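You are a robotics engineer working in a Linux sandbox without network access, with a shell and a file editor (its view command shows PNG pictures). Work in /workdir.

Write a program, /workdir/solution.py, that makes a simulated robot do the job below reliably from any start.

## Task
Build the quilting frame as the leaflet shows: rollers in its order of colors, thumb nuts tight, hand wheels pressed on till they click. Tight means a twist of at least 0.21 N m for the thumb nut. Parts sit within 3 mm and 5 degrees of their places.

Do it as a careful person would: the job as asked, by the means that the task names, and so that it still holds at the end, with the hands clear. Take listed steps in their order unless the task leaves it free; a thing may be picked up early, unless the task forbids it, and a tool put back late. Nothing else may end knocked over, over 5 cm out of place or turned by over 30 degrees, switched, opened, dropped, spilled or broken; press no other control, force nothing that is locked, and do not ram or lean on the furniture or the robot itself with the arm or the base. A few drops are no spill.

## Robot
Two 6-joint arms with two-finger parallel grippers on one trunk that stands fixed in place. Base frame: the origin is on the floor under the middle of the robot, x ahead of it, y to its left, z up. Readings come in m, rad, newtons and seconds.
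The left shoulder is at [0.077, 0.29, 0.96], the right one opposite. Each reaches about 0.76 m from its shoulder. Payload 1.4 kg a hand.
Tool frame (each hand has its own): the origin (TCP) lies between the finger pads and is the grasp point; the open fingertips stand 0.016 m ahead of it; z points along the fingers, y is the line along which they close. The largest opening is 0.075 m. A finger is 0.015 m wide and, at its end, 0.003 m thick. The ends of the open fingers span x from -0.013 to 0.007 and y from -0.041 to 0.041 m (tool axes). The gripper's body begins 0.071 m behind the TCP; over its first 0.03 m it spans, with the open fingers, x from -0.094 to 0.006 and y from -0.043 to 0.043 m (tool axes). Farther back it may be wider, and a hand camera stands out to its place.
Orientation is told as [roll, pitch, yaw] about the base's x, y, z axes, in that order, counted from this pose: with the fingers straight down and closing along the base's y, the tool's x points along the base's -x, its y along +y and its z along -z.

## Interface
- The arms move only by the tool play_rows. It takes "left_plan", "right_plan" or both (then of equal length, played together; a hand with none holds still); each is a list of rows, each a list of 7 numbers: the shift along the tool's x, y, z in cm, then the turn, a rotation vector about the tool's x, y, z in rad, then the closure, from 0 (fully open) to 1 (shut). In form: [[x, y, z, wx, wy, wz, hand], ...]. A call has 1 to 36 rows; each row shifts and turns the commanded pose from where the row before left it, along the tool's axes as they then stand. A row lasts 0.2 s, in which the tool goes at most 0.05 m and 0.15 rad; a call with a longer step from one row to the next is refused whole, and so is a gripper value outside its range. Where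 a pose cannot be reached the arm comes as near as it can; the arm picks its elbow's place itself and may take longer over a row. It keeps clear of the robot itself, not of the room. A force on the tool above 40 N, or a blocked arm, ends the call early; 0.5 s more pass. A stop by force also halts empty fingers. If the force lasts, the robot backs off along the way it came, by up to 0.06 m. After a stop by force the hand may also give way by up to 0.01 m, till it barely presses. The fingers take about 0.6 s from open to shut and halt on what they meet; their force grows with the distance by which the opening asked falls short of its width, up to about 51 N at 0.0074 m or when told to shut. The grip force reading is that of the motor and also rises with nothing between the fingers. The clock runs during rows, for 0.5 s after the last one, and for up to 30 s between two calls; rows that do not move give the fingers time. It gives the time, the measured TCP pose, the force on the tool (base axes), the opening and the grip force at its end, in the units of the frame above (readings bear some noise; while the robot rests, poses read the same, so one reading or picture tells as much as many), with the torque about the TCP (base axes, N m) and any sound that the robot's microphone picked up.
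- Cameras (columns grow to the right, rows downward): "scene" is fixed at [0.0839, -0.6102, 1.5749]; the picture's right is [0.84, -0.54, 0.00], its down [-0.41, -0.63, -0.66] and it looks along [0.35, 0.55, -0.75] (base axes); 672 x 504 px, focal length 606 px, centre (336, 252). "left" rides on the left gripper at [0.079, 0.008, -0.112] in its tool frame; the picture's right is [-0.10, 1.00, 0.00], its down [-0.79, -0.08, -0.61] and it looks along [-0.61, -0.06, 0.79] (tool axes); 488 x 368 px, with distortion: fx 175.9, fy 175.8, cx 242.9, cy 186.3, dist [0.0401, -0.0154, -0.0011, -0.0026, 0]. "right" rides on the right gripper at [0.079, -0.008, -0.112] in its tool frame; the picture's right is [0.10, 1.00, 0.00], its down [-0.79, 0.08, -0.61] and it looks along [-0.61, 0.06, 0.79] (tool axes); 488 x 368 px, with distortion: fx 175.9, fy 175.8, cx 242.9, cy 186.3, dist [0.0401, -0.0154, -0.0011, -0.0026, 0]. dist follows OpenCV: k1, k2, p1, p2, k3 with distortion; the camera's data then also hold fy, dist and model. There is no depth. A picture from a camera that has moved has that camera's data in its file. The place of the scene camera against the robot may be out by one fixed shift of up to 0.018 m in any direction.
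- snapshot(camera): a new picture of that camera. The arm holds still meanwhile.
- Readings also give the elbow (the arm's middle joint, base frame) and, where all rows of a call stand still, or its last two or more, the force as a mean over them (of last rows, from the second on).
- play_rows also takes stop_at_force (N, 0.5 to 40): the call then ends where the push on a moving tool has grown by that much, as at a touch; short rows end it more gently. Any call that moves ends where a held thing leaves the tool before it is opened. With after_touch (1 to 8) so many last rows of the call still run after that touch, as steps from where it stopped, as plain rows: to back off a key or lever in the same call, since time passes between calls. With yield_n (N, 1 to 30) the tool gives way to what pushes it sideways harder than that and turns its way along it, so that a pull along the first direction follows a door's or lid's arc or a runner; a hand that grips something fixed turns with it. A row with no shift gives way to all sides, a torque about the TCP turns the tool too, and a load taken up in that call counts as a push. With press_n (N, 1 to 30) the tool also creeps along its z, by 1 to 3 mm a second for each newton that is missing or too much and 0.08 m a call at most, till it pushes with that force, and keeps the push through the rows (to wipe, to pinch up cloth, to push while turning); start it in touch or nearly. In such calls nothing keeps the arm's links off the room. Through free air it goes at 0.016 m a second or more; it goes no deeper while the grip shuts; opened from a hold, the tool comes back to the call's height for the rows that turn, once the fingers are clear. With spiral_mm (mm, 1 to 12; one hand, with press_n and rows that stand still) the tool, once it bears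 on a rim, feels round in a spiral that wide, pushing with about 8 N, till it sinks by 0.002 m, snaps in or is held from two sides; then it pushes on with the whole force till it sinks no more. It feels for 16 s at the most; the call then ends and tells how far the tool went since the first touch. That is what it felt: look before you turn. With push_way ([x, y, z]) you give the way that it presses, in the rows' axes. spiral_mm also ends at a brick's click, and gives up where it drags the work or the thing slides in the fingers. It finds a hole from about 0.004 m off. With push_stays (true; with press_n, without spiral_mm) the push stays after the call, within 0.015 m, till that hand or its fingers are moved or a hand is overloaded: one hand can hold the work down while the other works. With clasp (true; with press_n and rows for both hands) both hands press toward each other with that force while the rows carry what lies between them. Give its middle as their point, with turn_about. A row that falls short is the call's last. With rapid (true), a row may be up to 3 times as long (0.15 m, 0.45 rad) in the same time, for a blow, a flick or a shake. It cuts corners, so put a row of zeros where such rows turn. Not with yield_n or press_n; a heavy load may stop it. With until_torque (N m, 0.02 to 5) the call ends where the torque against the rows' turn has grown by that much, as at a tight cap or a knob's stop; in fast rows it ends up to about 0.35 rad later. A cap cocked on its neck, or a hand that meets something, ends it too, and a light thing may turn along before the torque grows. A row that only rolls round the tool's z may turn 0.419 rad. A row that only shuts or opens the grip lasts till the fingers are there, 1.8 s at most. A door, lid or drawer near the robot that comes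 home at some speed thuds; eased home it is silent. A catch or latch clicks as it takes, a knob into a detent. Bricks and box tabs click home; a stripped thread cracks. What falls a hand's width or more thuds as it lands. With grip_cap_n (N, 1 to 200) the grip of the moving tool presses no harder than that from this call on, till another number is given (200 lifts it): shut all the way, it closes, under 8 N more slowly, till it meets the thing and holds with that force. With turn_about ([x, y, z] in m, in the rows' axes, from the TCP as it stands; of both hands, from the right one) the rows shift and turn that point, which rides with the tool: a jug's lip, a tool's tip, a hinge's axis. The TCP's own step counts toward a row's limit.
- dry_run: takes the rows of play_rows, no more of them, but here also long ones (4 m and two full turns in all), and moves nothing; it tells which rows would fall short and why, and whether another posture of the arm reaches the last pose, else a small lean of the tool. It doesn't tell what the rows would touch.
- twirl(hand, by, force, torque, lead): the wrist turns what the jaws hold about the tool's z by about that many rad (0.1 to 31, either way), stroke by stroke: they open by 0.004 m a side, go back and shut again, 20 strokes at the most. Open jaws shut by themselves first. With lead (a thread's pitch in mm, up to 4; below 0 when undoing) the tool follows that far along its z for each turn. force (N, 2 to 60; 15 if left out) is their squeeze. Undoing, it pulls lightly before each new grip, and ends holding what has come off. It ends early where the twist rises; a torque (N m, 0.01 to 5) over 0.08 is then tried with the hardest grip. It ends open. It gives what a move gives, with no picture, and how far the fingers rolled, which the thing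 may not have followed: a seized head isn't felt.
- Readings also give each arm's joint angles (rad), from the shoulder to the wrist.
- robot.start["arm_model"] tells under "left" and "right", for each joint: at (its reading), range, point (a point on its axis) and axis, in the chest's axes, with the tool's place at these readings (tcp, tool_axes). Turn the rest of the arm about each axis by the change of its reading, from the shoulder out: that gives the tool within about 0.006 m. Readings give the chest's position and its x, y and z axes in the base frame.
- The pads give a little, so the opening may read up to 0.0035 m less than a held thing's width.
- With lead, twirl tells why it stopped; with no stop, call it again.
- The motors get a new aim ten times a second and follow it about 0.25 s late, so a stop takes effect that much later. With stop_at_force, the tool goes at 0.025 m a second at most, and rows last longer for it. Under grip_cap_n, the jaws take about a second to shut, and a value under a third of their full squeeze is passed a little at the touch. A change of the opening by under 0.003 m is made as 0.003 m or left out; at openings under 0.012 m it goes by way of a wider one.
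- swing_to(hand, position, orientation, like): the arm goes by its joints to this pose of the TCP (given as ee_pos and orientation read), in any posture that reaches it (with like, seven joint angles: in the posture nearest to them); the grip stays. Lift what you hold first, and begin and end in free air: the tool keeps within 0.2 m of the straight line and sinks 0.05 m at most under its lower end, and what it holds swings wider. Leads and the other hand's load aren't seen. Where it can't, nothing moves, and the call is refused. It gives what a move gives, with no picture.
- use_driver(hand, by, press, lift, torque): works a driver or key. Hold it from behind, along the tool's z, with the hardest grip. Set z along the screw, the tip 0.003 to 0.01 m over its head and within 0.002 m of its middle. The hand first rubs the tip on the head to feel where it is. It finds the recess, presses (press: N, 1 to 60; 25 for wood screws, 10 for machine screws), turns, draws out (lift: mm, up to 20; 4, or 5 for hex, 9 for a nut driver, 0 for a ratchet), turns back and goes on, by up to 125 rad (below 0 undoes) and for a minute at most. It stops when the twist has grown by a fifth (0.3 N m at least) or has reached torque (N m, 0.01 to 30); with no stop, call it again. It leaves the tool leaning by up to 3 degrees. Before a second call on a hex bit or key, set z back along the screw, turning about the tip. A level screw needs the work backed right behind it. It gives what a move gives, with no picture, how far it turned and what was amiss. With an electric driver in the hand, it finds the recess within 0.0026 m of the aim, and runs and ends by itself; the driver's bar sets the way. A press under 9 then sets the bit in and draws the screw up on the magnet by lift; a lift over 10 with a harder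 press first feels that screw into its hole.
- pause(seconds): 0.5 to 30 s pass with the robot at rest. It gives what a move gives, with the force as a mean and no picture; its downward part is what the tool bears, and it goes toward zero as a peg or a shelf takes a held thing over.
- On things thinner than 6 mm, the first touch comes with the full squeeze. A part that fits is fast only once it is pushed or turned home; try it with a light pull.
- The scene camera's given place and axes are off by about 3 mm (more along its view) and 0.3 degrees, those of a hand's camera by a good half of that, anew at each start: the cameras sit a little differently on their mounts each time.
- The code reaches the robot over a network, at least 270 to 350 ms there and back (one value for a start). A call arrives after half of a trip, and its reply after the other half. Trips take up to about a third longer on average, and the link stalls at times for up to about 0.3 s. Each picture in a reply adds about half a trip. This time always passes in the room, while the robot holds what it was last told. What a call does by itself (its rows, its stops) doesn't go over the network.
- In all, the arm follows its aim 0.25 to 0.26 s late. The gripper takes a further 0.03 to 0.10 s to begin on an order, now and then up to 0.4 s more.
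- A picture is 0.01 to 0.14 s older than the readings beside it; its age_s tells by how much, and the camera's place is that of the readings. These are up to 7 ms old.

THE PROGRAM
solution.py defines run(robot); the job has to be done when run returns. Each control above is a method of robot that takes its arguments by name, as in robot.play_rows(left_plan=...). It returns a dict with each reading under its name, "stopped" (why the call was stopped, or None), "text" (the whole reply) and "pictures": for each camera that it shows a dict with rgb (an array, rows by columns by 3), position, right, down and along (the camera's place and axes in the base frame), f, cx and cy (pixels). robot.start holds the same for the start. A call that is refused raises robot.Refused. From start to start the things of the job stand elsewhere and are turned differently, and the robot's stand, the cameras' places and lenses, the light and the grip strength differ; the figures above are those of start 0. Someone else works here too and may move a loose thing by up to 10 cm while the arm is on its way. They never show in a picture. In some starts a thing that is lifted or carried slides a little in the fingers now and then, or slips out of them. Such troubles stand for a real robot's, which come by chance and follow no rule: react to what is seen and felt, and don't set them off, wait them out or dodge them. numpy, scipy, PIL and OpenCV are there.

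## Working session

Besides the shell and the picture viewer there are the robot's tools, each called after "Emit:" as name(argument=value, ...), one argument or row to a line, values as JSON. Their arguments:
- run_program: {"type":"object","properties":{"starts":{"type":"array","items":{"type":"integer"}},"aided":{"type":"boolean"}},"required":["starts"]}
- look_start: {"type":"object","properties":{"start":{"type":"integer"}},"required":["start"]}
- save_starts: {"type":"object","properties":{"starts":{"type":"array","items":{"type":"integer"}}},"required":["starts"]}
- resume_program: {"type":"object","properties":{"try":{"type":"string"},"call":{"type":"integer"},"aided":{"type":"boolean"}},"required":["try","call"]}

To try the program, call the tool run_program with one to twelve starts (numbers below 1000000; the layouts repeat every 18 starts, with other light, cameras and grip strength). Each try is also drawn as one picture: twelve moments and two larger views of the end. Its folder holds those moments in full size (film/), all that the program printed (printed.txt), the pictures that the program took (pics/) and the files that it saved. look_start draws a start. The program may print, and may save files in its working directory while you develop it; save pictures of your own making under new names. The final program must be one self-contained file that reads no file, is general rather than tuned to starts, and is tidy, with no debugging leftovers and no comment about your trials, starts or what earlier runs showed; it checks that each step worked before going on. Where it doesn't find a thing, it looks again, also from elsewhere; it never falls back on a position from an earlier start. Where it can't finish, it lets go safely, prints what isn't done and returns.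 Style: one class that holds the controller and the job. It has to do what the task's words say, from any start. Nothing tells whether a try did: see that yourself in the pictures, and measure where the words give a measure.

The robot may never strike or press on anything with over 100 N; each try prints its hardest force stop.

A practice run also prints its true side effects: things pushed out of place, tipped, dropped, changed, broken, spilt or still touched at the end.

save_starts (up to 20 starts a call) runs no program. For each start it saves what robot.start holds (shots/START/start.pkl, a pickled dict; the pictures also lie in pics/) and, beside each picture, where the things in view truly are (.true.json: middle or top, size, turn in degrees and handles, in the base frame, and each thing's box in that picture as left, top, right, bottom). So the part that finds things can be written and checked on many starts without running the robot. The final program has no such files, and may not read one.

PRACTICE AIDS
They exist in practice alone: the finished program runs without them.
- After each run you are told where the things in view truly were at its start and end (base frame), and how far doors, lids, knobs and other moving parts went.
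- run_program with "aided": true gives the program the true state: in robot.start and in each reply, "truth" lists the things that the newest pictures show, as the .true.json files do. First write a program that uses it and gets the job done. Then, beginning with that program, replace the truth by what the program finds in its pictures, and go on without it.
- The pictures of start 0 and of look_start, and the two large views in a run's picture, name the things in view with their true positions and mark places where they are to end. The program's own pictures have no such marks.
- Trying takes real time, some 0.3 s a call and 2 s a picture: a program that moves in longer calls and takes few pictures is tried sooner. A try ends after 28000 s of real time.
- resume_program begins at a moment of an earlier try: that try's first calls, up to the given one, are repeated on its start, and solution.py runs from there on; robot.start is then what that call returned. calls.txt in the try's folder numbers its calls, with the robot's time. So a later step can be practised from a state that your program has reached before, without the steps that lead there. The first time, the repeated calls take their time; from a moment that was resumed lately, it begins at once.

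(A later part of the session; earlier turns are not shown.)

```bash
cd /workdir; cat src/g_finding.py; cat src/i_job.py
```

```text
    # ------------------------------------------------------------ finding things

    def prepare(self, view):
        """Notes for each pixel the height of the nearest known body, and which paint it shows."""
        with self.as_in(view):
            view.T = self.pose(view.camera)
            known = [(self.pose(t), SHAPES[t.kind]) for t in self.present()]
            bodies = known + self.screens(view.camera)
        grid = np.stack(np.meshgrid(*(np.arange(1.5, n, 4) for n in view.size)), -1)
        ways = rays(view, grid.reshape(-1, 2))
        depth, body, _, _ = cast(view.T[:3, 3], ways, bodies)
        height = np.where(body >= len(known), 9, np.where(body < 0, 0, view.T[2, 3] + depth * ways[:, 2]))
        height = height.reshape(grid.shape[:2]).astype(np.float32)
        view.cover = cv2.dilate(cv2.resize(height, view.size.tolist(), interpolation=cv2.INTER_NEAREST), np.ones((3, 3)))
        if view.shares is None:
            view.shares = paint_shares(view)

    def find_table(self, views):
        """The table's frame lies on its top, square to its near and far edges, and over the robot's middle."""
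        xs, ys = np.arange(-0.1, 1, 0.004), np.arange(-1, 1, 0.004)
        for view in views:
            self.prepare(view)
        share, seen = plan_view(views, PAINT["table"], [shift(0, 0, TABLE)], xs, ys)
        slope = np.stack(np.gradient(cv2.GaussianBlur(share, (0, 0), 1)), -1)
        rows, columns = np.nonzero(cv2.erode(np.uint8(seen > 0), np.ones((7, 7))) & (norm(slope) > 0.05))
        edges, depths, top = [], np.arange(0.15, 1, 0.002), np.argwhere(share > 0.5)[::4].T
        for angle in np.arange(-75, 75, 0.25) * DEG:
            way = turn(Z, angle)[:2, X]
            rising = np.histogram(way @ (xs[rows], ys[columns]), depths, weights=slope[rows, columns] @ way)[0]
            rising = np.convolve(rising, (1, 2, 3, 3, 3, 2, 1), "same")
            foremost = rising - 0.15 * np.histogram(way @ (xs[top[0]], ys[top[1]]), depths)[0].cumsum()
            edges.append((foremost.max() - rising.min(), angle, depths[foremost.argmax()] + MM))
        votes, angle, near = max(edges)
        self.say("TABLE", round(votes), angle / DEG, near)  # DEV
        if votes < 30:
            raise Trouble("the table is not in view")
        beyond = box((near + 0.32, 1), (-0.4, 0.3), (0, 0.3), "unknown")
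        self.table = Bag(T=turn(Z, angle) @ shift(0, 0, TABLE), near=near,
                         backdrop=[box((near, near + 0.5), both(1), (-0.03, 0), "table")],
                         fence=[box((-0.4, near), (0.44, 1), (-0.5, 0.32), "robot"), beyond])

    def view_of(self, point, yaw=None, distance=0.3):
        """A picture of a place from above, by the free hand that gets there best; without a yaw, from any side."""
        yaw = self.rng.uniform(-1, 1) if yaw is None else yaw
        offers = []
        for arm in self.arms.values():
            swing = np.arctan2(*(point - arm.foot[:3, 3])[1::-1])
            options = list(itertools.product(np.arange(-60, 61, 15) * DEG, np.arange(0, 50, 10) * DEG))
            poses = np.array([pointing(point, swing + a, tilt) @ shift(0.28 * distance - 0.079, 0, 0.112 - 0.96 * distance)
                              for a, tilt in options])
            angles = posture(arm.root.T, poses)
            free = room(arm.root.T, angles, STROKE, self.obstacles(), self.load(arm), extra=0.02)
            merit = np.minimum(np.minimum(comfort(arm, angles - arm.joints.T), free), 1) - 0.2 * (arm.held is not None)
            offers += [(m - 0.3 * tilt - 0.2 * abs(a - yaw) - 0.3 * norm(point - arm.foot[:3, 3]), arm, T)
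                       for m, (a, tilt), T in zip(merit, options, poses) if m > 0.5]
        for _, arm, T in sorted(offers, key=lambda offer: -offer[0])[:12:3]:
            self.park(self.other(arm))
            with suppress(NoWay):
                self.travel(arm, T, None if arm.held else STROKE)
                return self.snap(arm)
        return self.snap()

    def sweep(self, depth, yaws):
        """Close pictures of the places where lost things seemed to show, and then pictures all along the table."""
        views = [self.view_of(thing.hunch, distance=0.22) for thing in self.things if thing.lost and thing.hunch is not None]
        views += [self.view_of(apply(self.table.T, (self.table.near + depth, y, 0)), yaw * DEG)
                  for y, yaw in zip(np.linspace(-0.38, 0.42, len(yaws)), yaws)]
        return views + [self.snap()]

    def propose(self, kind, rest, views, count, area):
        """The likeliest poses of a thing that rests this way, by where its paints show in the plan view."""
        cell = 0.002 if SIZES[kind] < 0.05 else 0.003
        xs, ys = np.arange(self.table.near - 0.04, self.table.near + 0.5, cell), np.arange(-0.56, 0.66, cell)
        marks = []
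        for solid in MARKS[kind]:
            corners = apply(rest, solid.corners)
            low, high = corners[:, 2].min(), corners[:, 2].max()
            planes = [self.table.T @ shift(0, 0, low + part * (high - low)) for part in (0.3, 0.8)]
            share, seen = plan_view(views, solid.paint, planes, xs, ys)
            share = np.where(seen > 0, share, 0.15).astype(np.float32)
            if kind in ROUND:
                share = cv2.morphologyEx(share, cv2.MORPH_TOPHAT, np.ones((25, 25)))
            marks.append((corners, share))
        round_ = SIZES[kind] < 0.05 and abs(rest[2, 2]) > 0.9
        span = (-9, 10) if kind == "leaflet" else (0, 1 if round_ else 360 if len(marks) > 1 or abs(rest[2, 2]) < 0.9 else 180)
        yaws = np.arange(*span, 3 if SIZES[kind] > 0.05 else 20) * DEG
        best, best_yaw = np.full((2, len(xs), len(ys)), -1.0)
        for yaw in yaws:
            merit = np.mean([cv2.filter2D(share, -1, stencil(apply(turn(Z, yaw), corners), cell))
                             for corners, share in marks], 0)
            best_yaw[merit > best], best = yaw, np.maximum(best, merit)
        grid, poses = np.stack(np.meshgrid(xs, ys, indexing="ij"), -1), []
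        if area:
            within = inv(area[0]) @ self.table.T
            best[np.any(np.abs(grid @ within[:2, :2].T + within[:2, 3]) > area[1], -1)] = -1
        while len(poses) < count and best.max() > (0.35 * poses[0][0] if poses else 0.05):
            at = np.unravel_index(best.argmax(), best.shape)
            poses.append((best[at], self.table.T @ shift(*grid[at], 0) @ turn(Z, best_yaw[at]) @ rest))
            along, across = np.moveaxis((grid - grid[at]) @ turn(Z, best_yaw[at])[:2, :2], -1, 0)
            best[(np.abs(along) < 0.012 + 0.7 * SIZES[kind]) & (np.abs(across) < 0.02)] = -1
        return poses

    def richest(self, views, things):
        """The pictures, those first that show most of the things; of the fixed camera's, the best one is enough."""
        def shown(view):
            with self.as_in(view):
                return self.edges_in(view, things).weight.sum()

        views = sorted(views, key=shown, reverse=True)
        return [view for i, view in enumerate(views) if view.arm or all(earlier.arm for earlier in views[:i])]

    def try_place(self, thing, T, views, free=RESTING):
        """Fits the thing near a pose in the pictures that show it best; gives the match, and changes nothing."""
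        before = self.remember()
        self.attach(thing, None, ROUGH[thing.kind] * free, T)
        trial = Bag(good=0, shown=0, ends=0)
        for view in self.richest(views, [thing])[:3]:
            with self.as_in(view):
                self.forget_slack(view)
                self.fit(view, [thing], 0.35)
            trial.good += thing.match * thing.shown
            trial.shown += thing.shown
            trial.ends += thing.ends
        trial.T, trial.match = thing.T, trial.good / (trial.shown + 8)
        self.restore(*before)
        return trial

    def could_rest(self, kind, T, without=()):
        """Whether something bears a thing at this pose, and it sticks in nothing."""
        without = self.frame_parts() if kind == "base" else without
        points, bodies = apply(T, SKINS[kind]), self.obstacles(without)[:-2] + [(self.table.T, self.table.backdrop)]
        core = 0.6 * points + 0.4 * points.mean(0)
        borne = not self.stages or clearance(points, bodies).min() < 0.0055
        return borne and np.mean(clearance(core, bodies) < -0.0025) < 0.1

    def find(self, things, views, rests, hints=(), free=RESTING, spare=1):
        """Looks for lost things of one kind in the pictures; a roller lies the way round that its ends fit better."""
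        kind = things[0].kind
        for view in views:
            self.prepare(view)
        offers, taken = [], [self.pose(thing) for thing in self.all_of(kind) if not thing.lost]
        proposals = [pair for rest, area in rests for pair in self.propose(kind, rest, views, len(things) + spare, area)]
        for merit, T in sorted(proposals, key=lambda pair: -pair[0])[:16] + [(0.2, T) for T in hints]:
            twins = [T, T @ turn(Z, np.pi)] if kind in COLORS else [T]
            trials = sorted((self.try_place(things[0], twin, views, free) for twin in twins), key=lambda trial: -trial.ends)
            match, merit = trials[0].match, trials[0].match + 0.5 * merit
            offers.append(Bag(T=trials[0].T, merit=merit, likely=match > 0.38 and merit > 0.58))
            offers[-1].match = match  # DEV
        offers.sort(key=lambda offer: (offer.likely, offer.merit), reverse=True)
        self.offers = offers  # DEV
        waiting = list(things)
        for offer in offers:
            apart = all(norm(apply(inv(T), offer.T[:3, 3]) / (SIZES[kind], 0.015, 1)) > 1 for T in taken)
            if waiting and apart and (kind not in PARTS or self.could_rest(kind, offer.T)):
                thing = waiting.pop(0)
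                taken.append(offer.T)
                if offer.likely:
                    self.attach(thing, None, 0.4 * ROUGH[kind] * free, offer.T)
                    thing.lost, thing.origin, thing.hunch = False, offer.T, None
                else:
                    thing.hunch = offer.T[:3, 3]

    def find_cradle(self, cradle, views):
        """The cradle lies under the rollers."""
        rollers = [thing for thing in self.things if thing.kind in COLORS and not thing.lost]
        trials = [self.try_place(cradle, roller.T @ shift(0, y, -CRADLE_AXIS), views)
                  for roller in rollers[:1] for y in SLOTS]
        best = max(trials, key=lambda trial: trial.match, default=None)
        if best and best.match > 0.35:
            self.attach(cradle, None, spread(1.5, 1) * RESTING, best.T)
            cradle.lost = False

    def calibrate(self, views):
        """Learns the errors of arms and cameras afresh from the things found so far."""
        poses, cov = self.untaught
        self.restore(poses, np.pad(cov, (0, len(self.cov) - len(cov))))
        for k in (X, Y):
            together = [node.at.start + k for node in [self.scene] + [arm.root for arm in self.arms.values()]]
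            self.cov[np.ix_(together, together)] += 0.008 ** 2
        found = [thing for thing in self.things if not thing.lost]
        for thing in found:
            self.loosen(thing, spread(1.5, 0.5) * RESTING)
        for view in self.richest(views, found):
            self.study(view, least=0.55)

    # ------------------------------------------------------------ the survey

    def search_for(self, kind, views):
        """Looks in the pictures for the lost things of a kind, in their holder if they have one."""
        lost = [thing for thing in self.all_of(kind) if thing.lost]
        holder, extent, places = HOLDERS.get(kind, (None, None, ()))
        holders = [thing.T for thing in self.all_of(holder) if not thing.lost]
        if lost and kind == "cradle":
            self.find_cradle(lost[0], views)
        elif lost and holders:
            self.find(lost, views, [(RESTS[kind][0], (holders[0], extent))], [holders[0] @ T for T in places])
        elif lost and kind != "washer":
            self.find(lost, views, [(RESTS[kind][0], None)])

    def review(self, kind, views):
        """Seeks the things of a kind afresh, once the cameras are well known; their old places stay on offer.

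        The fixed camera mistakes the leaflet's distance, so the hands' pictures alone settle that.
        """
        things = self.all_of(kind)
        places = [thing.T for thing in things if not thing.lost]
        for thing in things:
            thing.lost = True
        self.find(things, [view for view in views if view.arm or kind != "leaflet"], [(RESTS[kind][0], None)], places)

    def survey(self):
        """Finds the table and all that is on it, and learns the robot's errors on the way."""
        for group in INVENTORY:
            for kind, count in group.items():
                for _ in range(count):
                    self.add_thing(kind, np.eye(4), SLACK)
        (self.base,), (leaflet,) = self.all_of("base"), self.all_of("leaflet")
        views = [self.snap()]
        self.find_table(views)
        for depth, yaws in SWEEPS:
            views += [self.view_of(T[:3, 3], distance=0.22) for T in self.vacancies("washer")] + self.sweep(depth, yaws)
            for group in INVENTORY:
                for kind in group:
                    self.search_for(kind, views)
                self.calibrate(views)
                self.find_table(views)
            for kind in INVENTORY[1]:
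                self.review(kind, views)
            self.calibrate(views)
            if not any(thing.lost for thing in self.things):
                break
        if self.base.lost or leaflet.lost:
            raise Trouble("the base or the leaflet is not to be found")
        self.home = self.pose(self.base)
        sheet = inv(self.table.T) @ leaflet.T @ shift(-0.004, 0, 0) @ turn(Y, LEAFLET_LEAN)
        self.table.fence[-1] = box((0, 0.1), both(LEAFLET_WIDTH / 2 + 0.01), (0, LEAFLET_LENGTH + 0.01), "unknown", sheet)
        self.table.backdrop.append(self.table.fence[-1])
        leaflet.lost = True
        self.stages = make_stages(self.read_leaflet(leaflet.T, views))

    def read_leaflet(self, T, views):
        """The rollers' colors, from the tape on, as the leaflet's view from above shows them against its paper."""
        sheet, readings = T @ turn(Y, LEAFLET_LEAN - 90 * DEG), []
        for _ in range(4):
            for view, offset in itertools.product(views, np.arange(-8, 9, 2) * MM):
                pixels = plane_pixels(view, sheet, STRIPES + offset, STRIPE_MIDDLE + np.arange(-16, 80, 2) * MM)
                tones = cv2.remap(view.tone, pixels, None, cv2.INTER_LINEAR)
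                inks = np.median(tones[:, :17], 1) - np.median(tones[:, 34:], (0, 1))
                readings += [(norm(inks - [INKS[color] for color in order]).max(), order)
                             for order in itertools.permutations(COLORS)]
            self.say("LEAFLET", sorted(readings)[0], min(r for r in readings if r[1] != min(readings)[1]))  # DEV
            if min(readings)[0] < 0.25:
                return min(readings)[1]
            views = [self.study(self.view_of(apply(T, (-0.05, STRIPE_MIDDLE, 0)), distance=0.25))]
        raise Trouble("the leaflet cannot be read")

    # ------------------------------------------------------------ drawing the frame into reach

    def loose(self, kind):
        return [thing for thing in self.all_of(kind) if not thing.lost and thing.seat is None]

    def frame_parts(self):
        return [thing for thing in self.things if thing is self.base or thing.parent is self.base]

    def stands(self):
        """The poses to which the frame can slide without touching anything or leaving the table."""
        now = self.pose(self.base)
        rim = skin(SHAPES["base"][:1], 0.012)
        rim = rim[np.any(np.abs(rim[:, :2]) > (0.11, 0.122), 1)] + (0, 0, 0.01)
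        bodies = [(shift(0, 0, 0.01) @ T, solids) for T, solids in self.obstacles(self.frame_parts())]
        least = min(0.012, clearance(apply(now, rim), bodies).min() - MM)
        middle = apply(inv(self.table.T), self.home[:3, 3])
        for x, y, yaw in itertools.product(np.arange(-0.09, 0.01, 0.015), (0.02, 0, -0.02, -0.04, -0.07, -0.1),
                                           (26, 18, 9, 0, -9, -18, -24)):
            T = self.table.T @ shift(*(middle + (x, y, 0))) @ turn(Z, yaw * DEG)
            points = apply(between(now, T, 7), rim)
            inside = apply(inv(self.table.T), points[-1])[:, 0].min() > self.table.near
            if inside and clearance(points.reshape(-1, 3), bodies).min() > least:
                yield T

    def takings(self, fittings, without=()):
        """For each loose part that these fittings need, the merit of each arm's grasps on it."""
        return [(t.kind, np.array([self.rate(arm, t.kind, self.pose(t), bodies=self.obstacles([t, *without])).max(1)
                                   for arm in self.arms.values()]))
                for kind in dict.fromkeys(fitting.kind for fitting in fittings) for t in self.loose(kind)]

    def ease(self, fittings, stand, takings, bodies=None):
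        """How easily the fittings get their parts, each the handiest one left, with the frame at this stand."""
        merits, takings = [], list(takings)
        for f in fittings:
            goal, rise = stand @ f.goal, stand[:3, :3] @ f.rise
            giving = [self.rate(arm, f.kind, goal, rise, RELEASE_GAP, bodies).max(1) for arm in self.arms.values()]
            ways = [np.max(np.minimum(np.maximum(taking, 0.4 * (kind == "wheel")), giving) - 0.5 * GRASPS[kind].cost)
                    if kind == f.kind else -9 for kind, taking in takings]
            merits.append(max(ways + [-1]))
            if merits[-1] > -1:
                takings.pop(np.argmax(ways))
            if f.kind == "nut":
                turning = 2 * self.plan_strokes(stand @ f.seat, bodies).merit
                merits[-1] = turning if f.thing else min(3 * merits[-1], turning)
            if f.kind == "wheel":
                merits[-1] = min(merits[-1], self.plan_backing(self.arms["left"], stand, f, bodies)[0])
            bodies = bodies and bodies + [(stand @ f.seat, SHAPES[f.kind])]
        return (2 * min(merits) + np.mean(merits)) / 3

    def best_stand(self, fittings, favored):
        """Where the frame should stand for these fittings; the likeliest stands are rated again with all that is near."""
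        takings, now, best = self.takings(fittings, self.frame_parts()), self.base.T, (-9, favored)
        tolls = [(0, favored)] + [(0.1 + norm(gap(T, favored) * (1, 1, 1, 0, 0, 0.2)), T) for T in self.stands()]
        hopes = [(self.ease(fittings, T, takings) - toll, toll, T) for toll, T in tolls]
        for hope, toll, T in sorted(hopes, key=lambda option: -option[0])[:60]:
            if hope > best[0] + 0.02:
                self.base.T = T
                merit = self.ease(fittings, T, self.takings(fittings), self.obstacles()) - toll
                best = max(best, (merit, T), key=lambda option: option[0])
        self.base.T = now
        self.options = [best]  # DEV
        return best[1]

    def plan_slide(self, goal):
        """The parts and grasps by which to slide the frame: a hand on each side, or else one on the side that goes farther."""
        now = self.pose(self.base)
        sides = [max((t for t in self.all_of("cheek", "rail") if t.seat is not None and side * t.T[1, 3] > 0),
                     key=lambda t: t.T[2, 3]) for side in (1, -1)]
        farther = max(sides, key=lambda part: norm(gap(goal @ part.T, now @ part.T)[:3]))
        for holds in (zip(sides, self.arms.values()), [(farther, *self.arms.values())]):
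            plans = [(part, self.plan_carry(part.kind, now @ part.T, goal @ part.T, HOVER * UP, self.obstacles([part]), arms, True))
                     for part, *arms in holds]
            if all(plan.merit > 0.2 for _, plan in plans):
                return plans
        return []

    def slide_frame(self, goal):
        """Takes the frame by its sides and slides it to the goal; the soft arms are led on by what they lag.

        The hands bear down meanwhile, and draw the rails apart, so that neither rides up on a roller.
        """
        plans = self.plan_slide(goal)
        if not plans or norm(gap(goal, self.pose(self.base)) * (1, 1, 1, 0, 0, 0.15)) < 0.015:
            return
        arms = [plan.arm for _, plan in plans]
        if len(arms) == 1:
            self.park(self.other(arms[0]))
        for part, plan in plans:
            self.reach_for(part, plan)
        self.set_jaws([(arm, 0) for arm in arms])
        start = now = self.pose(self.base)
        holds = [inv(now) @ self.pose(arm.tool) for arm in arms]
        aim, strains = goal, []
        for (part, plan), hold in zip(plans, holds):
            move, outward = gap(goal @ hold, now @ hold)[:3], now[:3, Y] * np.sign(part.T[1, 3])
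            force = 5 * move / max(norm(move), 0.02) + 3 * outward * (part.kind == "rail" and len(arms) == 2) - 4 * UP
            strains.append(self.strain(plan.arm, (now @ hold)[:3, 3], force))
        for _ in range(2):
            way = between(start, aim, int(norm(gap(aim, start) * (1, 1, 1, 0, 0, 0.15)) / 0.008) + 1)
            courses = [(arm, self.angles_for(arm, way @ hold) + strain) for arm, hold, strain in zip(arms, holds, strains)]
            if not self.play(courses, 0.012, 2):
                break
            lag = np.mean([gap(goal, self.pose(arm.tool) @ inv(hold)) for arm, hold in zip(arms, holds)], 0)
            start, aim = aim, nudge(aim, 0.8 * lag * (1, 1, 0, 0, 0, 1))
        self.relax(arms)
        moved = np.mean([gap(self.pose(arm.tool) @ inv(hold), now) for arm, hold in zip(arms, holds)], 0)
        self.attach(self.base, None, spread(3, 1.5) * RESTING, nudge(now, moved * (1, 1, 0, 0, 0, 1)))
        self.set_jaws([(arm, 0.02 + 2 * GRASP_GAP) for arm in arms])
        self.withdraw(arms)
        for arm in arms:
            self.check_frame(self.look(arm))
```

```bash
cd /workdir; cat src/c_vision.py; cat runs/035_start132/printed.txt | head -60; cat dev/q60.py; cat dev/rp.py
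```

```text
# ---------------------------------------------------------------- pictures

def tone(rgb):
    """Log brightness and two log color ratios; differences of it do not depend on exposure or cast."""
    r, g, b = np.moveaxis(np.log(np.asarray(rgb, np.float32) + 6), -1, 0)
    return np.stack([(r + g + b) * 0.133, (r - g) * 1.2, (r + g) / 2 - b], -1)


TONES, SCATTER = np.array([paint or np.full((2, 3), np.nan) for paint in PAINTS.values()], np.float32).swapaxes(0, 1)


def make_view(picture):
    axes = Rotation.from_matrix(np.c_[picture["right"], picture["down"], picture["along"]]).as_matrix()
    rgb = np.asarray(picture["rgb"], np.float32)
    return Bag(T=frame(axes, picture["position"]), rgb=rgb, tone=tone(cv2.GaussianBlur(rgb, (0, 0), 0.7)),
               focal=np.array([picture["f"], picture.get("fy", picture["f"])]), size=np.array(rgb.shape[1::-1]),
               middle=np.array([picture["cx"], picture["cy"]]) - 0.5, dist=picture.get("dist", np.zeros(5)))


def distort(view, m):
    x, y = m[..., 0], m[..., 1]
    k1, k2, p1, p2, k3 = view.dist
    r = x * x + y * y
    gain = 1 + r * (k1 + r * (k2 + r * k3))
    return np.stack([x * gain + 2 * p1 * x * y + p2 * (r + 2 * x * x),
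                     y * gain + 2 * p2 * x * y + p1 * (r + 2 * y * y)], -1)


def project(view, P):
    """The pixels of points; far outside the picture for points that the lens does not take in."""
    Q = apply(inv(view.T), P)
    m = Q[..., :2] / np.maximum(Q[..., 2:], 1e-6)
    outside = norm(m)[..., None] > 1.85
    return np.where(outside, -1e3, distort(view, np.where(outside, 0, m)) * view.focal + view.middle)


def rays(view, pixels):
    seen = (pixels - view.middle) / view.focal
    m = seen
    for _ in range(4):
        m = m + seen - distort(view, m)
    return unit(np.concatenate([m, np.ones_like(m[..., :1])], -1)) @ view.T[:3, :3].T


def in_picture(view, pixels, border=4):
    return np.all((pixels > border) & (pixels < view.size - 1 - border), -1)


def cast(eye, ways, bodies):
    """For each ray the depth, body, paint and normal of the first solid it meets; bodies are (pose, solids)."""
    depth, normal = np.full(len(ways), 9.0), np.zeros((len(ways), 3))
    body, paint = np.full(len(ways), -1), np.full(len(ways), PAINT["unknown"])
    for i, (T, solids) in enumerate(bodies):
        origin, local = (eye - T[:3, 3]) @ T[:3, :3], ways @ T[:3, :3]
        for solid in solids:
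            centre = solid.centre - origin
            along = local @ centre
            near = np.flatnonzero((centre @ centre - along ** 2 < solid.radius ** 2) & (along - solid.radius < depth))
            if not len(near):
                continue
            slope = local[near] @ solid.planes[:, :3].T + 1e-12
            cross = -(solid.planes[:, :3] @ origin + solid.planes[:, 3]) / slope
            entries = np.where(slope < 0, cross, -9)
            face, entry = entries.argmax(1), entries.max(1)
            hit = (entry < np.where(slope > 0, cross, 9).min(1)) & (entry > 0) & (entry < depth[near])
            near = near[hit]
            depth[near], body[near], paint[near] = entry[hit], i, solid.paint
            normal[near] = solid.planes[face[hit], :3] @ T[:3, :3].T
    return depth, body, paint, normal


def outline(solid, eye):
    """Samples of a solid's edges and of its silhouette as seen from the eye."""
    if solid.lathe is None:
        return solid.lines
    T, profile = solid.lathe
    z, r, _, dz, dr, _, length = np.tile(profile, (2, 1)).T
    e = apply(inv(T), eye)
    cosine = (r - dr / dz * (z - e[2])) / max(np.hypot(e[0], e[1]), 1e-9)
    a = np.arctan2(e[1], e[0]) + np.repeat([1, -1], len(profile)) * np.arccos(np.clip(cosine, -1, 1))
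    place = np.c_[r * np.cos(a), r * np.sin(a), z]
    way = unit(np.cross(np.c_[np.cos(a), np.sin(a), -dr / dz], place - e))
    return np.vstack([solid.lines, np.c_[apply(T, place), way @ T[:3, :3].T, length][np.abs(cosine) < 1]])


def sample_outline(view, T, solids, most):
    """A body's outline, thinned out evenly in the picture: point, normal in the picture and weight."""
    lines = np.vstack([outline(solid, apply(inv(T), view.T[:3, 3])) for solid in solids])
    P = apply(T, lines[:, :3])
    pixels = project(view, P)
    way = (project(view, P + 1e-4 * lines[:, 3:6] @ T[:3, :3].T) - pixels) / 1e-4
    length = np.minimum(norm(way) * lines[:, 6], 6) * in_picture(view, pixels)
    pitch = max(2, length.sum() / most)
    keep = np.diff(np.floor(np.r_[0, length.cumsum()] / pitch)) > 0
    return np.c_[lines[:, :3], P, unit(way)[:, ::-1] * (1, -1), np.full(len(P), min(pitch / 3, 1.5))][keep]


def visible_edges(view, bodies, count, most=500):
    """The edge samples that the picture should show of the first bodies, with the change of tone across each."""
    samples = [sample_outline(view, T, solids, most) for T, solids in bodies[:count]]
    owner = np.repeat(np.arange(count), [len(rows) for rows in samples])
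    local, P, across, weight = np.split(np.vstack(samples), [3, 6, 8], axis=1)
    probes = project(view, P) + np.array([-2.2, -0.5, 0.5, 2.2])[:, None, None] * across
    depth, body, paint, normal = (a.reshape(4, len(P), *a.shape[1:])
                                  for a in cast(view.T[:3, 3], rays(view, probes).reshape(-1, 3), bodies))

    def alike(a, b):
        smooth = (np.sum(normal[a] * normal[b], 1) > 0.5) | np.isin(paint[a], (PAINT["steel"], PAINT["unknown"]))
        return (paint[a] == paint[b]) & smooth

    far = norm(P - view.T[:3, 3])
    play = MM + 3 * far / view.focal[0]
    own = ((body[1:3] == owner) & (np.abs(depth[1:3] - far) < play)).any(0) & (depth[1:3].min(0) > far - play)
    change = TONES[paint[2]] - TONES[paint[1]]
    change[:, 0] += 0.22 * (normal[2, :, 2].clip(0) - normal[1, :, 2].clip(0))
    weight = weight[:, 0] * np.where(alike(0, 1) & alike(2, 3), 1, 0.3) * np.where(paint[1] == paint[2], 0.4, 1)
    edges = Bag(owner=owner, local=local, across=across, change=np.nan_to_num(change), weight=weight)
    return subset(edges, own & ~alike(1, 2) & ~(paint == PAINT["robot"]).any(0))


def subset(edges, keep):
    return Bag(**{key: value[keep] for key, value in vars(edges).items()})


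def profiles(image, edges, offsets):
    """The picture along each edge's normal."""
    grid = (edges.pixels[:, None] + offsets[:, None] * edges.across[:, None]).astype(np.float32)
    side = (edges.across[:, None, ::-1] * (0.7, -0.7)).astype(np.float32)
    return sum(cv2.remap(image, grid + k * side, None, cv2.INTER_CUBIC, borderMode=cv2.BORDER_REPLICATE)
               for k in (-1, 1)) / 2


def likeness(view, edges, offsets):
    """From 0 to 1: how well the picture shows each edge's change of tone at these evenly spaced offsets."""
    n = int(round(1 / (offsets[1] - offsets[0])))
    wide = profiles(view.tone, edges, offsets[0] - 1 + np.arange(len(offsets) + 2 * n) / n)
    step = wide[:, 2 * n:] - wide[:, :-2 * n]
    size, expected = norm(step), norm(edges.change)[:, None]
    along = np.einsum("ijk,ik->ij", step, unit(edges.change)).clip(0)
    strength = np.where(expected > 0.08, along ** 3 / (size ** 2 + 1e-9), 0.7 * size)
    return strength ** 2 / (strength ** 2 + (0.3 * expected).clip(0.07, 0.25) ** 2)


def locate(view, edges, reach):
    """The offset in pixels of the nearest fitting edge from each sample, and how much to trust it."""
    offsets = np.arange(-reach - 0.5, reach + 0.51, 0.25)
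    wide = profiles(view.rgb, edges, offsets[0] - 0.75 + np.arange(len(offsets) + 6) / 4)
    slope, like = norm(wide[:, 6:] - wide[:, :-6]), likeness(view, edges, offsets)
    peak = (slope[:, 1:-1] >= slope[:, :-2]) & (slope[:, 1:-1] > slope[:, 2:])
    merit = peak * (like * np.sqrt(slope) * np.exp(-(offsets / reach) ** 2))[:, 1:-1]
    i, j = np.arange(len(slope)), merit.argmax(1) + 1
    a, b, c = slope[i, j - 1], slope[i, j], slope[i, j + 1]
    offset = offsets[j] + 0.25 * np.clip(0.5 * (a - c) / np.minimum(a - 2 * b + c, -1e-6), -1, 1)
    return offset, (merit.max(1) > 0) * like[i, j] * b * b / (b * b + 100)


def place_edges(view, edges, poses):
    """Sets the samples' pixels for these poses of their bodies, and how a twist of its body moves each."""
    P = apply(poses[edges.owner], edges.local[:, None])[:, 0]
    edges.pixels = project(view, P)
    moved = project(view, P + 1e-5 * np.eye(3)[:, None]) - edges.pixels
    push = np.sum(moved * edges.across, -1).T.clip(-0.2, 0.2) / 1e-5
    edges.lever = np.c_[push, np.cross(P, push)]


def search(view, edges, effect, rng, rounds=7, count=500):
    """The mix of modes, in standard deviations, that best lays the edges on the picture (cross-entropy search)."""
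    reach = min(60, np.ceil(3 * np.sqrt(np.mean(np.sum(effect ** 2, 1))) + 2))
    offsets = np.arange(-reach, reach + 0.1, 0.5)
    like = likeness(view, edges, offsets).astype(np.float32)
    like[:, [0, -1]] = 0
    modes = effect.shape[1]
    mean, best, width = np.zeros(modes), np.zeros(modes), np.eye(modes)
    starts = np.arange(len(effect)) * len(offsets)
    for _ in range(rounds):
        blur = max(0.6, 0.6 * np.sqrt(np.average(np.sum((effect @ width) ** 2, 1), weights=edges.weight)))
        soft = cv2.GaussianBlur(like, (2 * int(3 * blur) + 1, 1), blur).ravel()
        tries = np.vstack([best, mean + rng.standard_normal((count, modes)) @ width.T])
        cells = (2 * (tries @ effect.T + reach) + 0.5).clip(0, len(offsets) - 1).astype(int)
        merit = soft[starts + cells] @ edges.weight
        top = tries[np.argsort(0.003 * merit.max() * np.sum(tries ** 2, 1) - merit)[:count // 14]]
        best, mean = top[0], top.mean(0)
        width = np.linalg.cholesky(1.2 * np.atleast_2d(np.cov(top.T)) + 0.03 * width @ width.T)
    return mean


def plane_pixels(view, T, xs, ys):
    """The pixels of a grid in the xy plane of T."""
    grid = np.stack([*np.meshgrid(xs, ys, indexing="ij"), np.zeros((len(xs), len(ys)))], -1)
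    return project(view, apply(T, grid)).astype(np.float32)


def paint_shares(view):
    """For each paint, how much each pixel looks like it; the bluest wide patch before the robot is the table."""
    pixels = plane_pixels(view, shift(0, 0, TABLE), np.arange(0.1, 0.9, 0.008), np.arange(-0.8, 0.8, 0.008))
    columns, rows = pixels[in_picture(view, pixels)].astype(int).T
    tones = view.tone[rows, columns][view.cover[rows, columns] <= TABLE + MM]
    warmth, levels = tones[:, 1] + tones[:, 2], np.arange(-0.9, 0.7, 0.01)
    counts = (np.abs(warmth - levels[:, None]) < 0.03).sum(1)
    if counts.max() < 20:
        return np.zeros((len(PAINTS),) + view.cover.shape, np.uint8)
    level = levels[np.argmax(counts > 0.3 * counts.max())] + 0.03
    relative = view.tone - np.median(tones[np.abs(warmth - level) < 0.06], 0)
    fits = np.nan_to_num([(1 + np.sum(((relative - mean) / sigma) ** 2, -1) / 6) ** -4
                          for mean, sigma in zip(TONES, SCATTER)])
    fits[[PAINT["zinc"], PAINT["white"]]] = fits[PAINT["zinc"]] + fits[PAINT["white"]]
    return np.uint8(255 * fits / (fits.sum(0) - fits[PAINT["zinc"]] + 0.02))


def plan_view(views, paint, planes, xs, ys):
    """A map of how much the paint shows in all of the planes at once, and how well each cell is seen."""
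    total, weights = np.zeros((2, len(xs), len(ys)), np.float32)
    for view in views:
        x, y, z = apply(inv(planes[0]), view.T[:3, 3])
        share, weight = 1, view.focal[0] ** 2 * z / ((xs[:, None] - x) ** 2 + (ys - y) ** 2 + z ** 2) ** 1.5
        for T in planes:
            pixels = plane_pixels(view, T, xs, ys)
            cover = cv2.remap(view.cover, pixels, None, cv2.INTER_NEAREST, borderValue=9)
            weight = weight * (cover <= T[2, 3] + MM / 4 + T[2, 0] * xs[:, None] + T[2, 1] * ys)
            share = np.minimum(share, cv2.remap(view.shares[paint], pixels, None, cv2.INTER_LINEAR) / np.float32(255))
        total, weights = total + weight * np.sqrt(share), weights + weight
    return np.float32(total / (weights + 1e-6)) ** 2, weights


def stencil(corners, cell):
    """A kernel that gives the mean inside the corners' outline less the mean of a band around it."""
    half = int(np.abs(corners[:, :2]).max() / cell) + 6
    inside = np.zeros((2 * half + 1,) * 2, np.uint8)
    polygon = cv2.convexHull(np.rint((corners[:, 1::-1] / cell + half) * 16).astype(np.int32))
    cv2.fillConvexPoly(inside, polygon, 1, shift=4)
    band = cv2.dilate(inside, cv2.getStructuringElement(cv2.MORPH_ELLIPSE, (9, 9))) - inside
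    return (inside / inside.sum() - 0.7 * band / band.sum()).astype(np.float32)


The cheek catches on its way in.
Mishap: no orange is to be found.
Mishap: no orange is to be found.
Mishap: no orange is to be found.
Mishap: no orange is to be found.
Mishap: no orange is to be found.
Mishap: no orange is to be found.
Mishap: no orange is to be found.
Giving up: no orange is to be found.
Not done: orange, white, blue, rail, rail, washer, washer, washer, washer, nut, nut, nut, nut, wheel, wheel, wheel.
__name__ = 'x'; exec(open('/workdir/dev/q59.py').read())
# q60.py RUN kind : offers for a kind after the first round
run, kind = sys.argv[1:3]
b, views = resurvey(run)
for t in b.all_of(kind): _print(t.lost, t.T[:3, 3]); t.lost = True
for v in views: b.prepare(v)
for m, T in b.propose(kind, RESTS[kind][0], views, 8, None):
    tr = b.try_place(b.all_of(kind)[0], T, views)
    _print('%.2f' % m, T[:3, 3], '%.0f' % (heading(T) / DEG), 'match %.2f shown %.0f' % (tr.match, tr.shown), tr.T[:3, 3], '%.0f' % (heading(tr.T) / DEG), b.could_rest(kind, tr.T))
xs, ys = np.arange(b.table.near - 0.04, b.table.near + 0.5, .002), np.arange(-0.56, 0.66, .002)
solid = MARKS[kind][0]; c = solid.corners; planes = [b.table.T @ shift(0, 0, c[:, 2].min() + p * np.ptp(c[:, 2])) for p in (.3, .8)]
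ims = []
for vs in [views] + [[v] for v in views[:5]]:
    share, seen = plan_view(vs, solid.paint, planes, xs, ys); im = np.dstack([share * 255] * 3); im[seen == 0] = (0, 0, 90); ims.append(im[::-1, ::-1])
cv2.imwrite('v/a.png', np.vstack([np.hstack(ims[i:i + 2]) for i in (0, 2, 4)]))
exec(open('/workdir/dev/off.py').read())
def pictures(run):
    rec=pickle.load(open(f'/workdir/runs/{run}/rec.pkl','rb'))
    files=[f for f in sorted(glob.glob(f'/workdir/runs/{run}/pics/*.png'),key=lambda f:int(os.path.basename(f).split('_')[0])) if not os.path.basename(f).startswith('000_')]
    snaps=[r for r in rec if r[1]=='snapshot']; assert len(snaps)<=len(files),(len(snaps),len(files))
    files=files[len(files)-len(snaps):]
    return rec,{r[0]:f for r,f in zip(snaps,files)}
def picture(f):
    p=json.load(open(f[:-4]+'.json')); p['rgb']=cv2.imread(f)[...,::-1]; return p
class Done(Exception): pass
class Replay:
    """Gives the recorded replies; an extra snapshot that the record lacks raises Skip."""
    def __init__(s,run,n,last=10**9): s.all,s.pics=pictures(run); s.by={r[0]:r for r in s.all}; s.n=n; s.truth=None; s.rec=[]; s.last=last; s.Refused=Done
    def next(s,name):
        s.n+=1
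        if s.n>s.last or s.n not in s.by: raise Done()
        n,nm,kw,r=s.by[s.n]; assert nm==name,(s.n,nm,name)
        if r.get('truth'): s.truth=r['truth']
        return kw,dict(r)
    def snapshot(s,camera):
        kw,r=s.next('snapshot'); assert kw['camera']==camera; r['pictures']={camera:picture(s.pics[s.n])}; return r
    def play_rows(s,**k): return s.next('play_rows')[1]
def views_of(b, run, first, last):
    """The recorded pictures between two calls, as views of the loaded builder."""
    b.robot = Replay(run, 0); b.save_views = False; views = []
    for n in sorted(b.robot.pics):
        if first <= n <= last:
            b.robot.n = n - 1; cam = b.robot.by[n][2]['camera']
            k = max([m for m in b.robot.by if m < n and b.robot.by[m][1] == 'play_rows'], default=None)
            if k:
                lo = max([m for m in b.robot.pics if m < n], default=0)
                for m in range(lo + 1, n):
                    if b.robot.by[m][1] == 'play_rows': Builder.note(b, dict(b.robot.by[m][3]))
            views.append(b.snap(b.arms.get(cam)))
    return views
```

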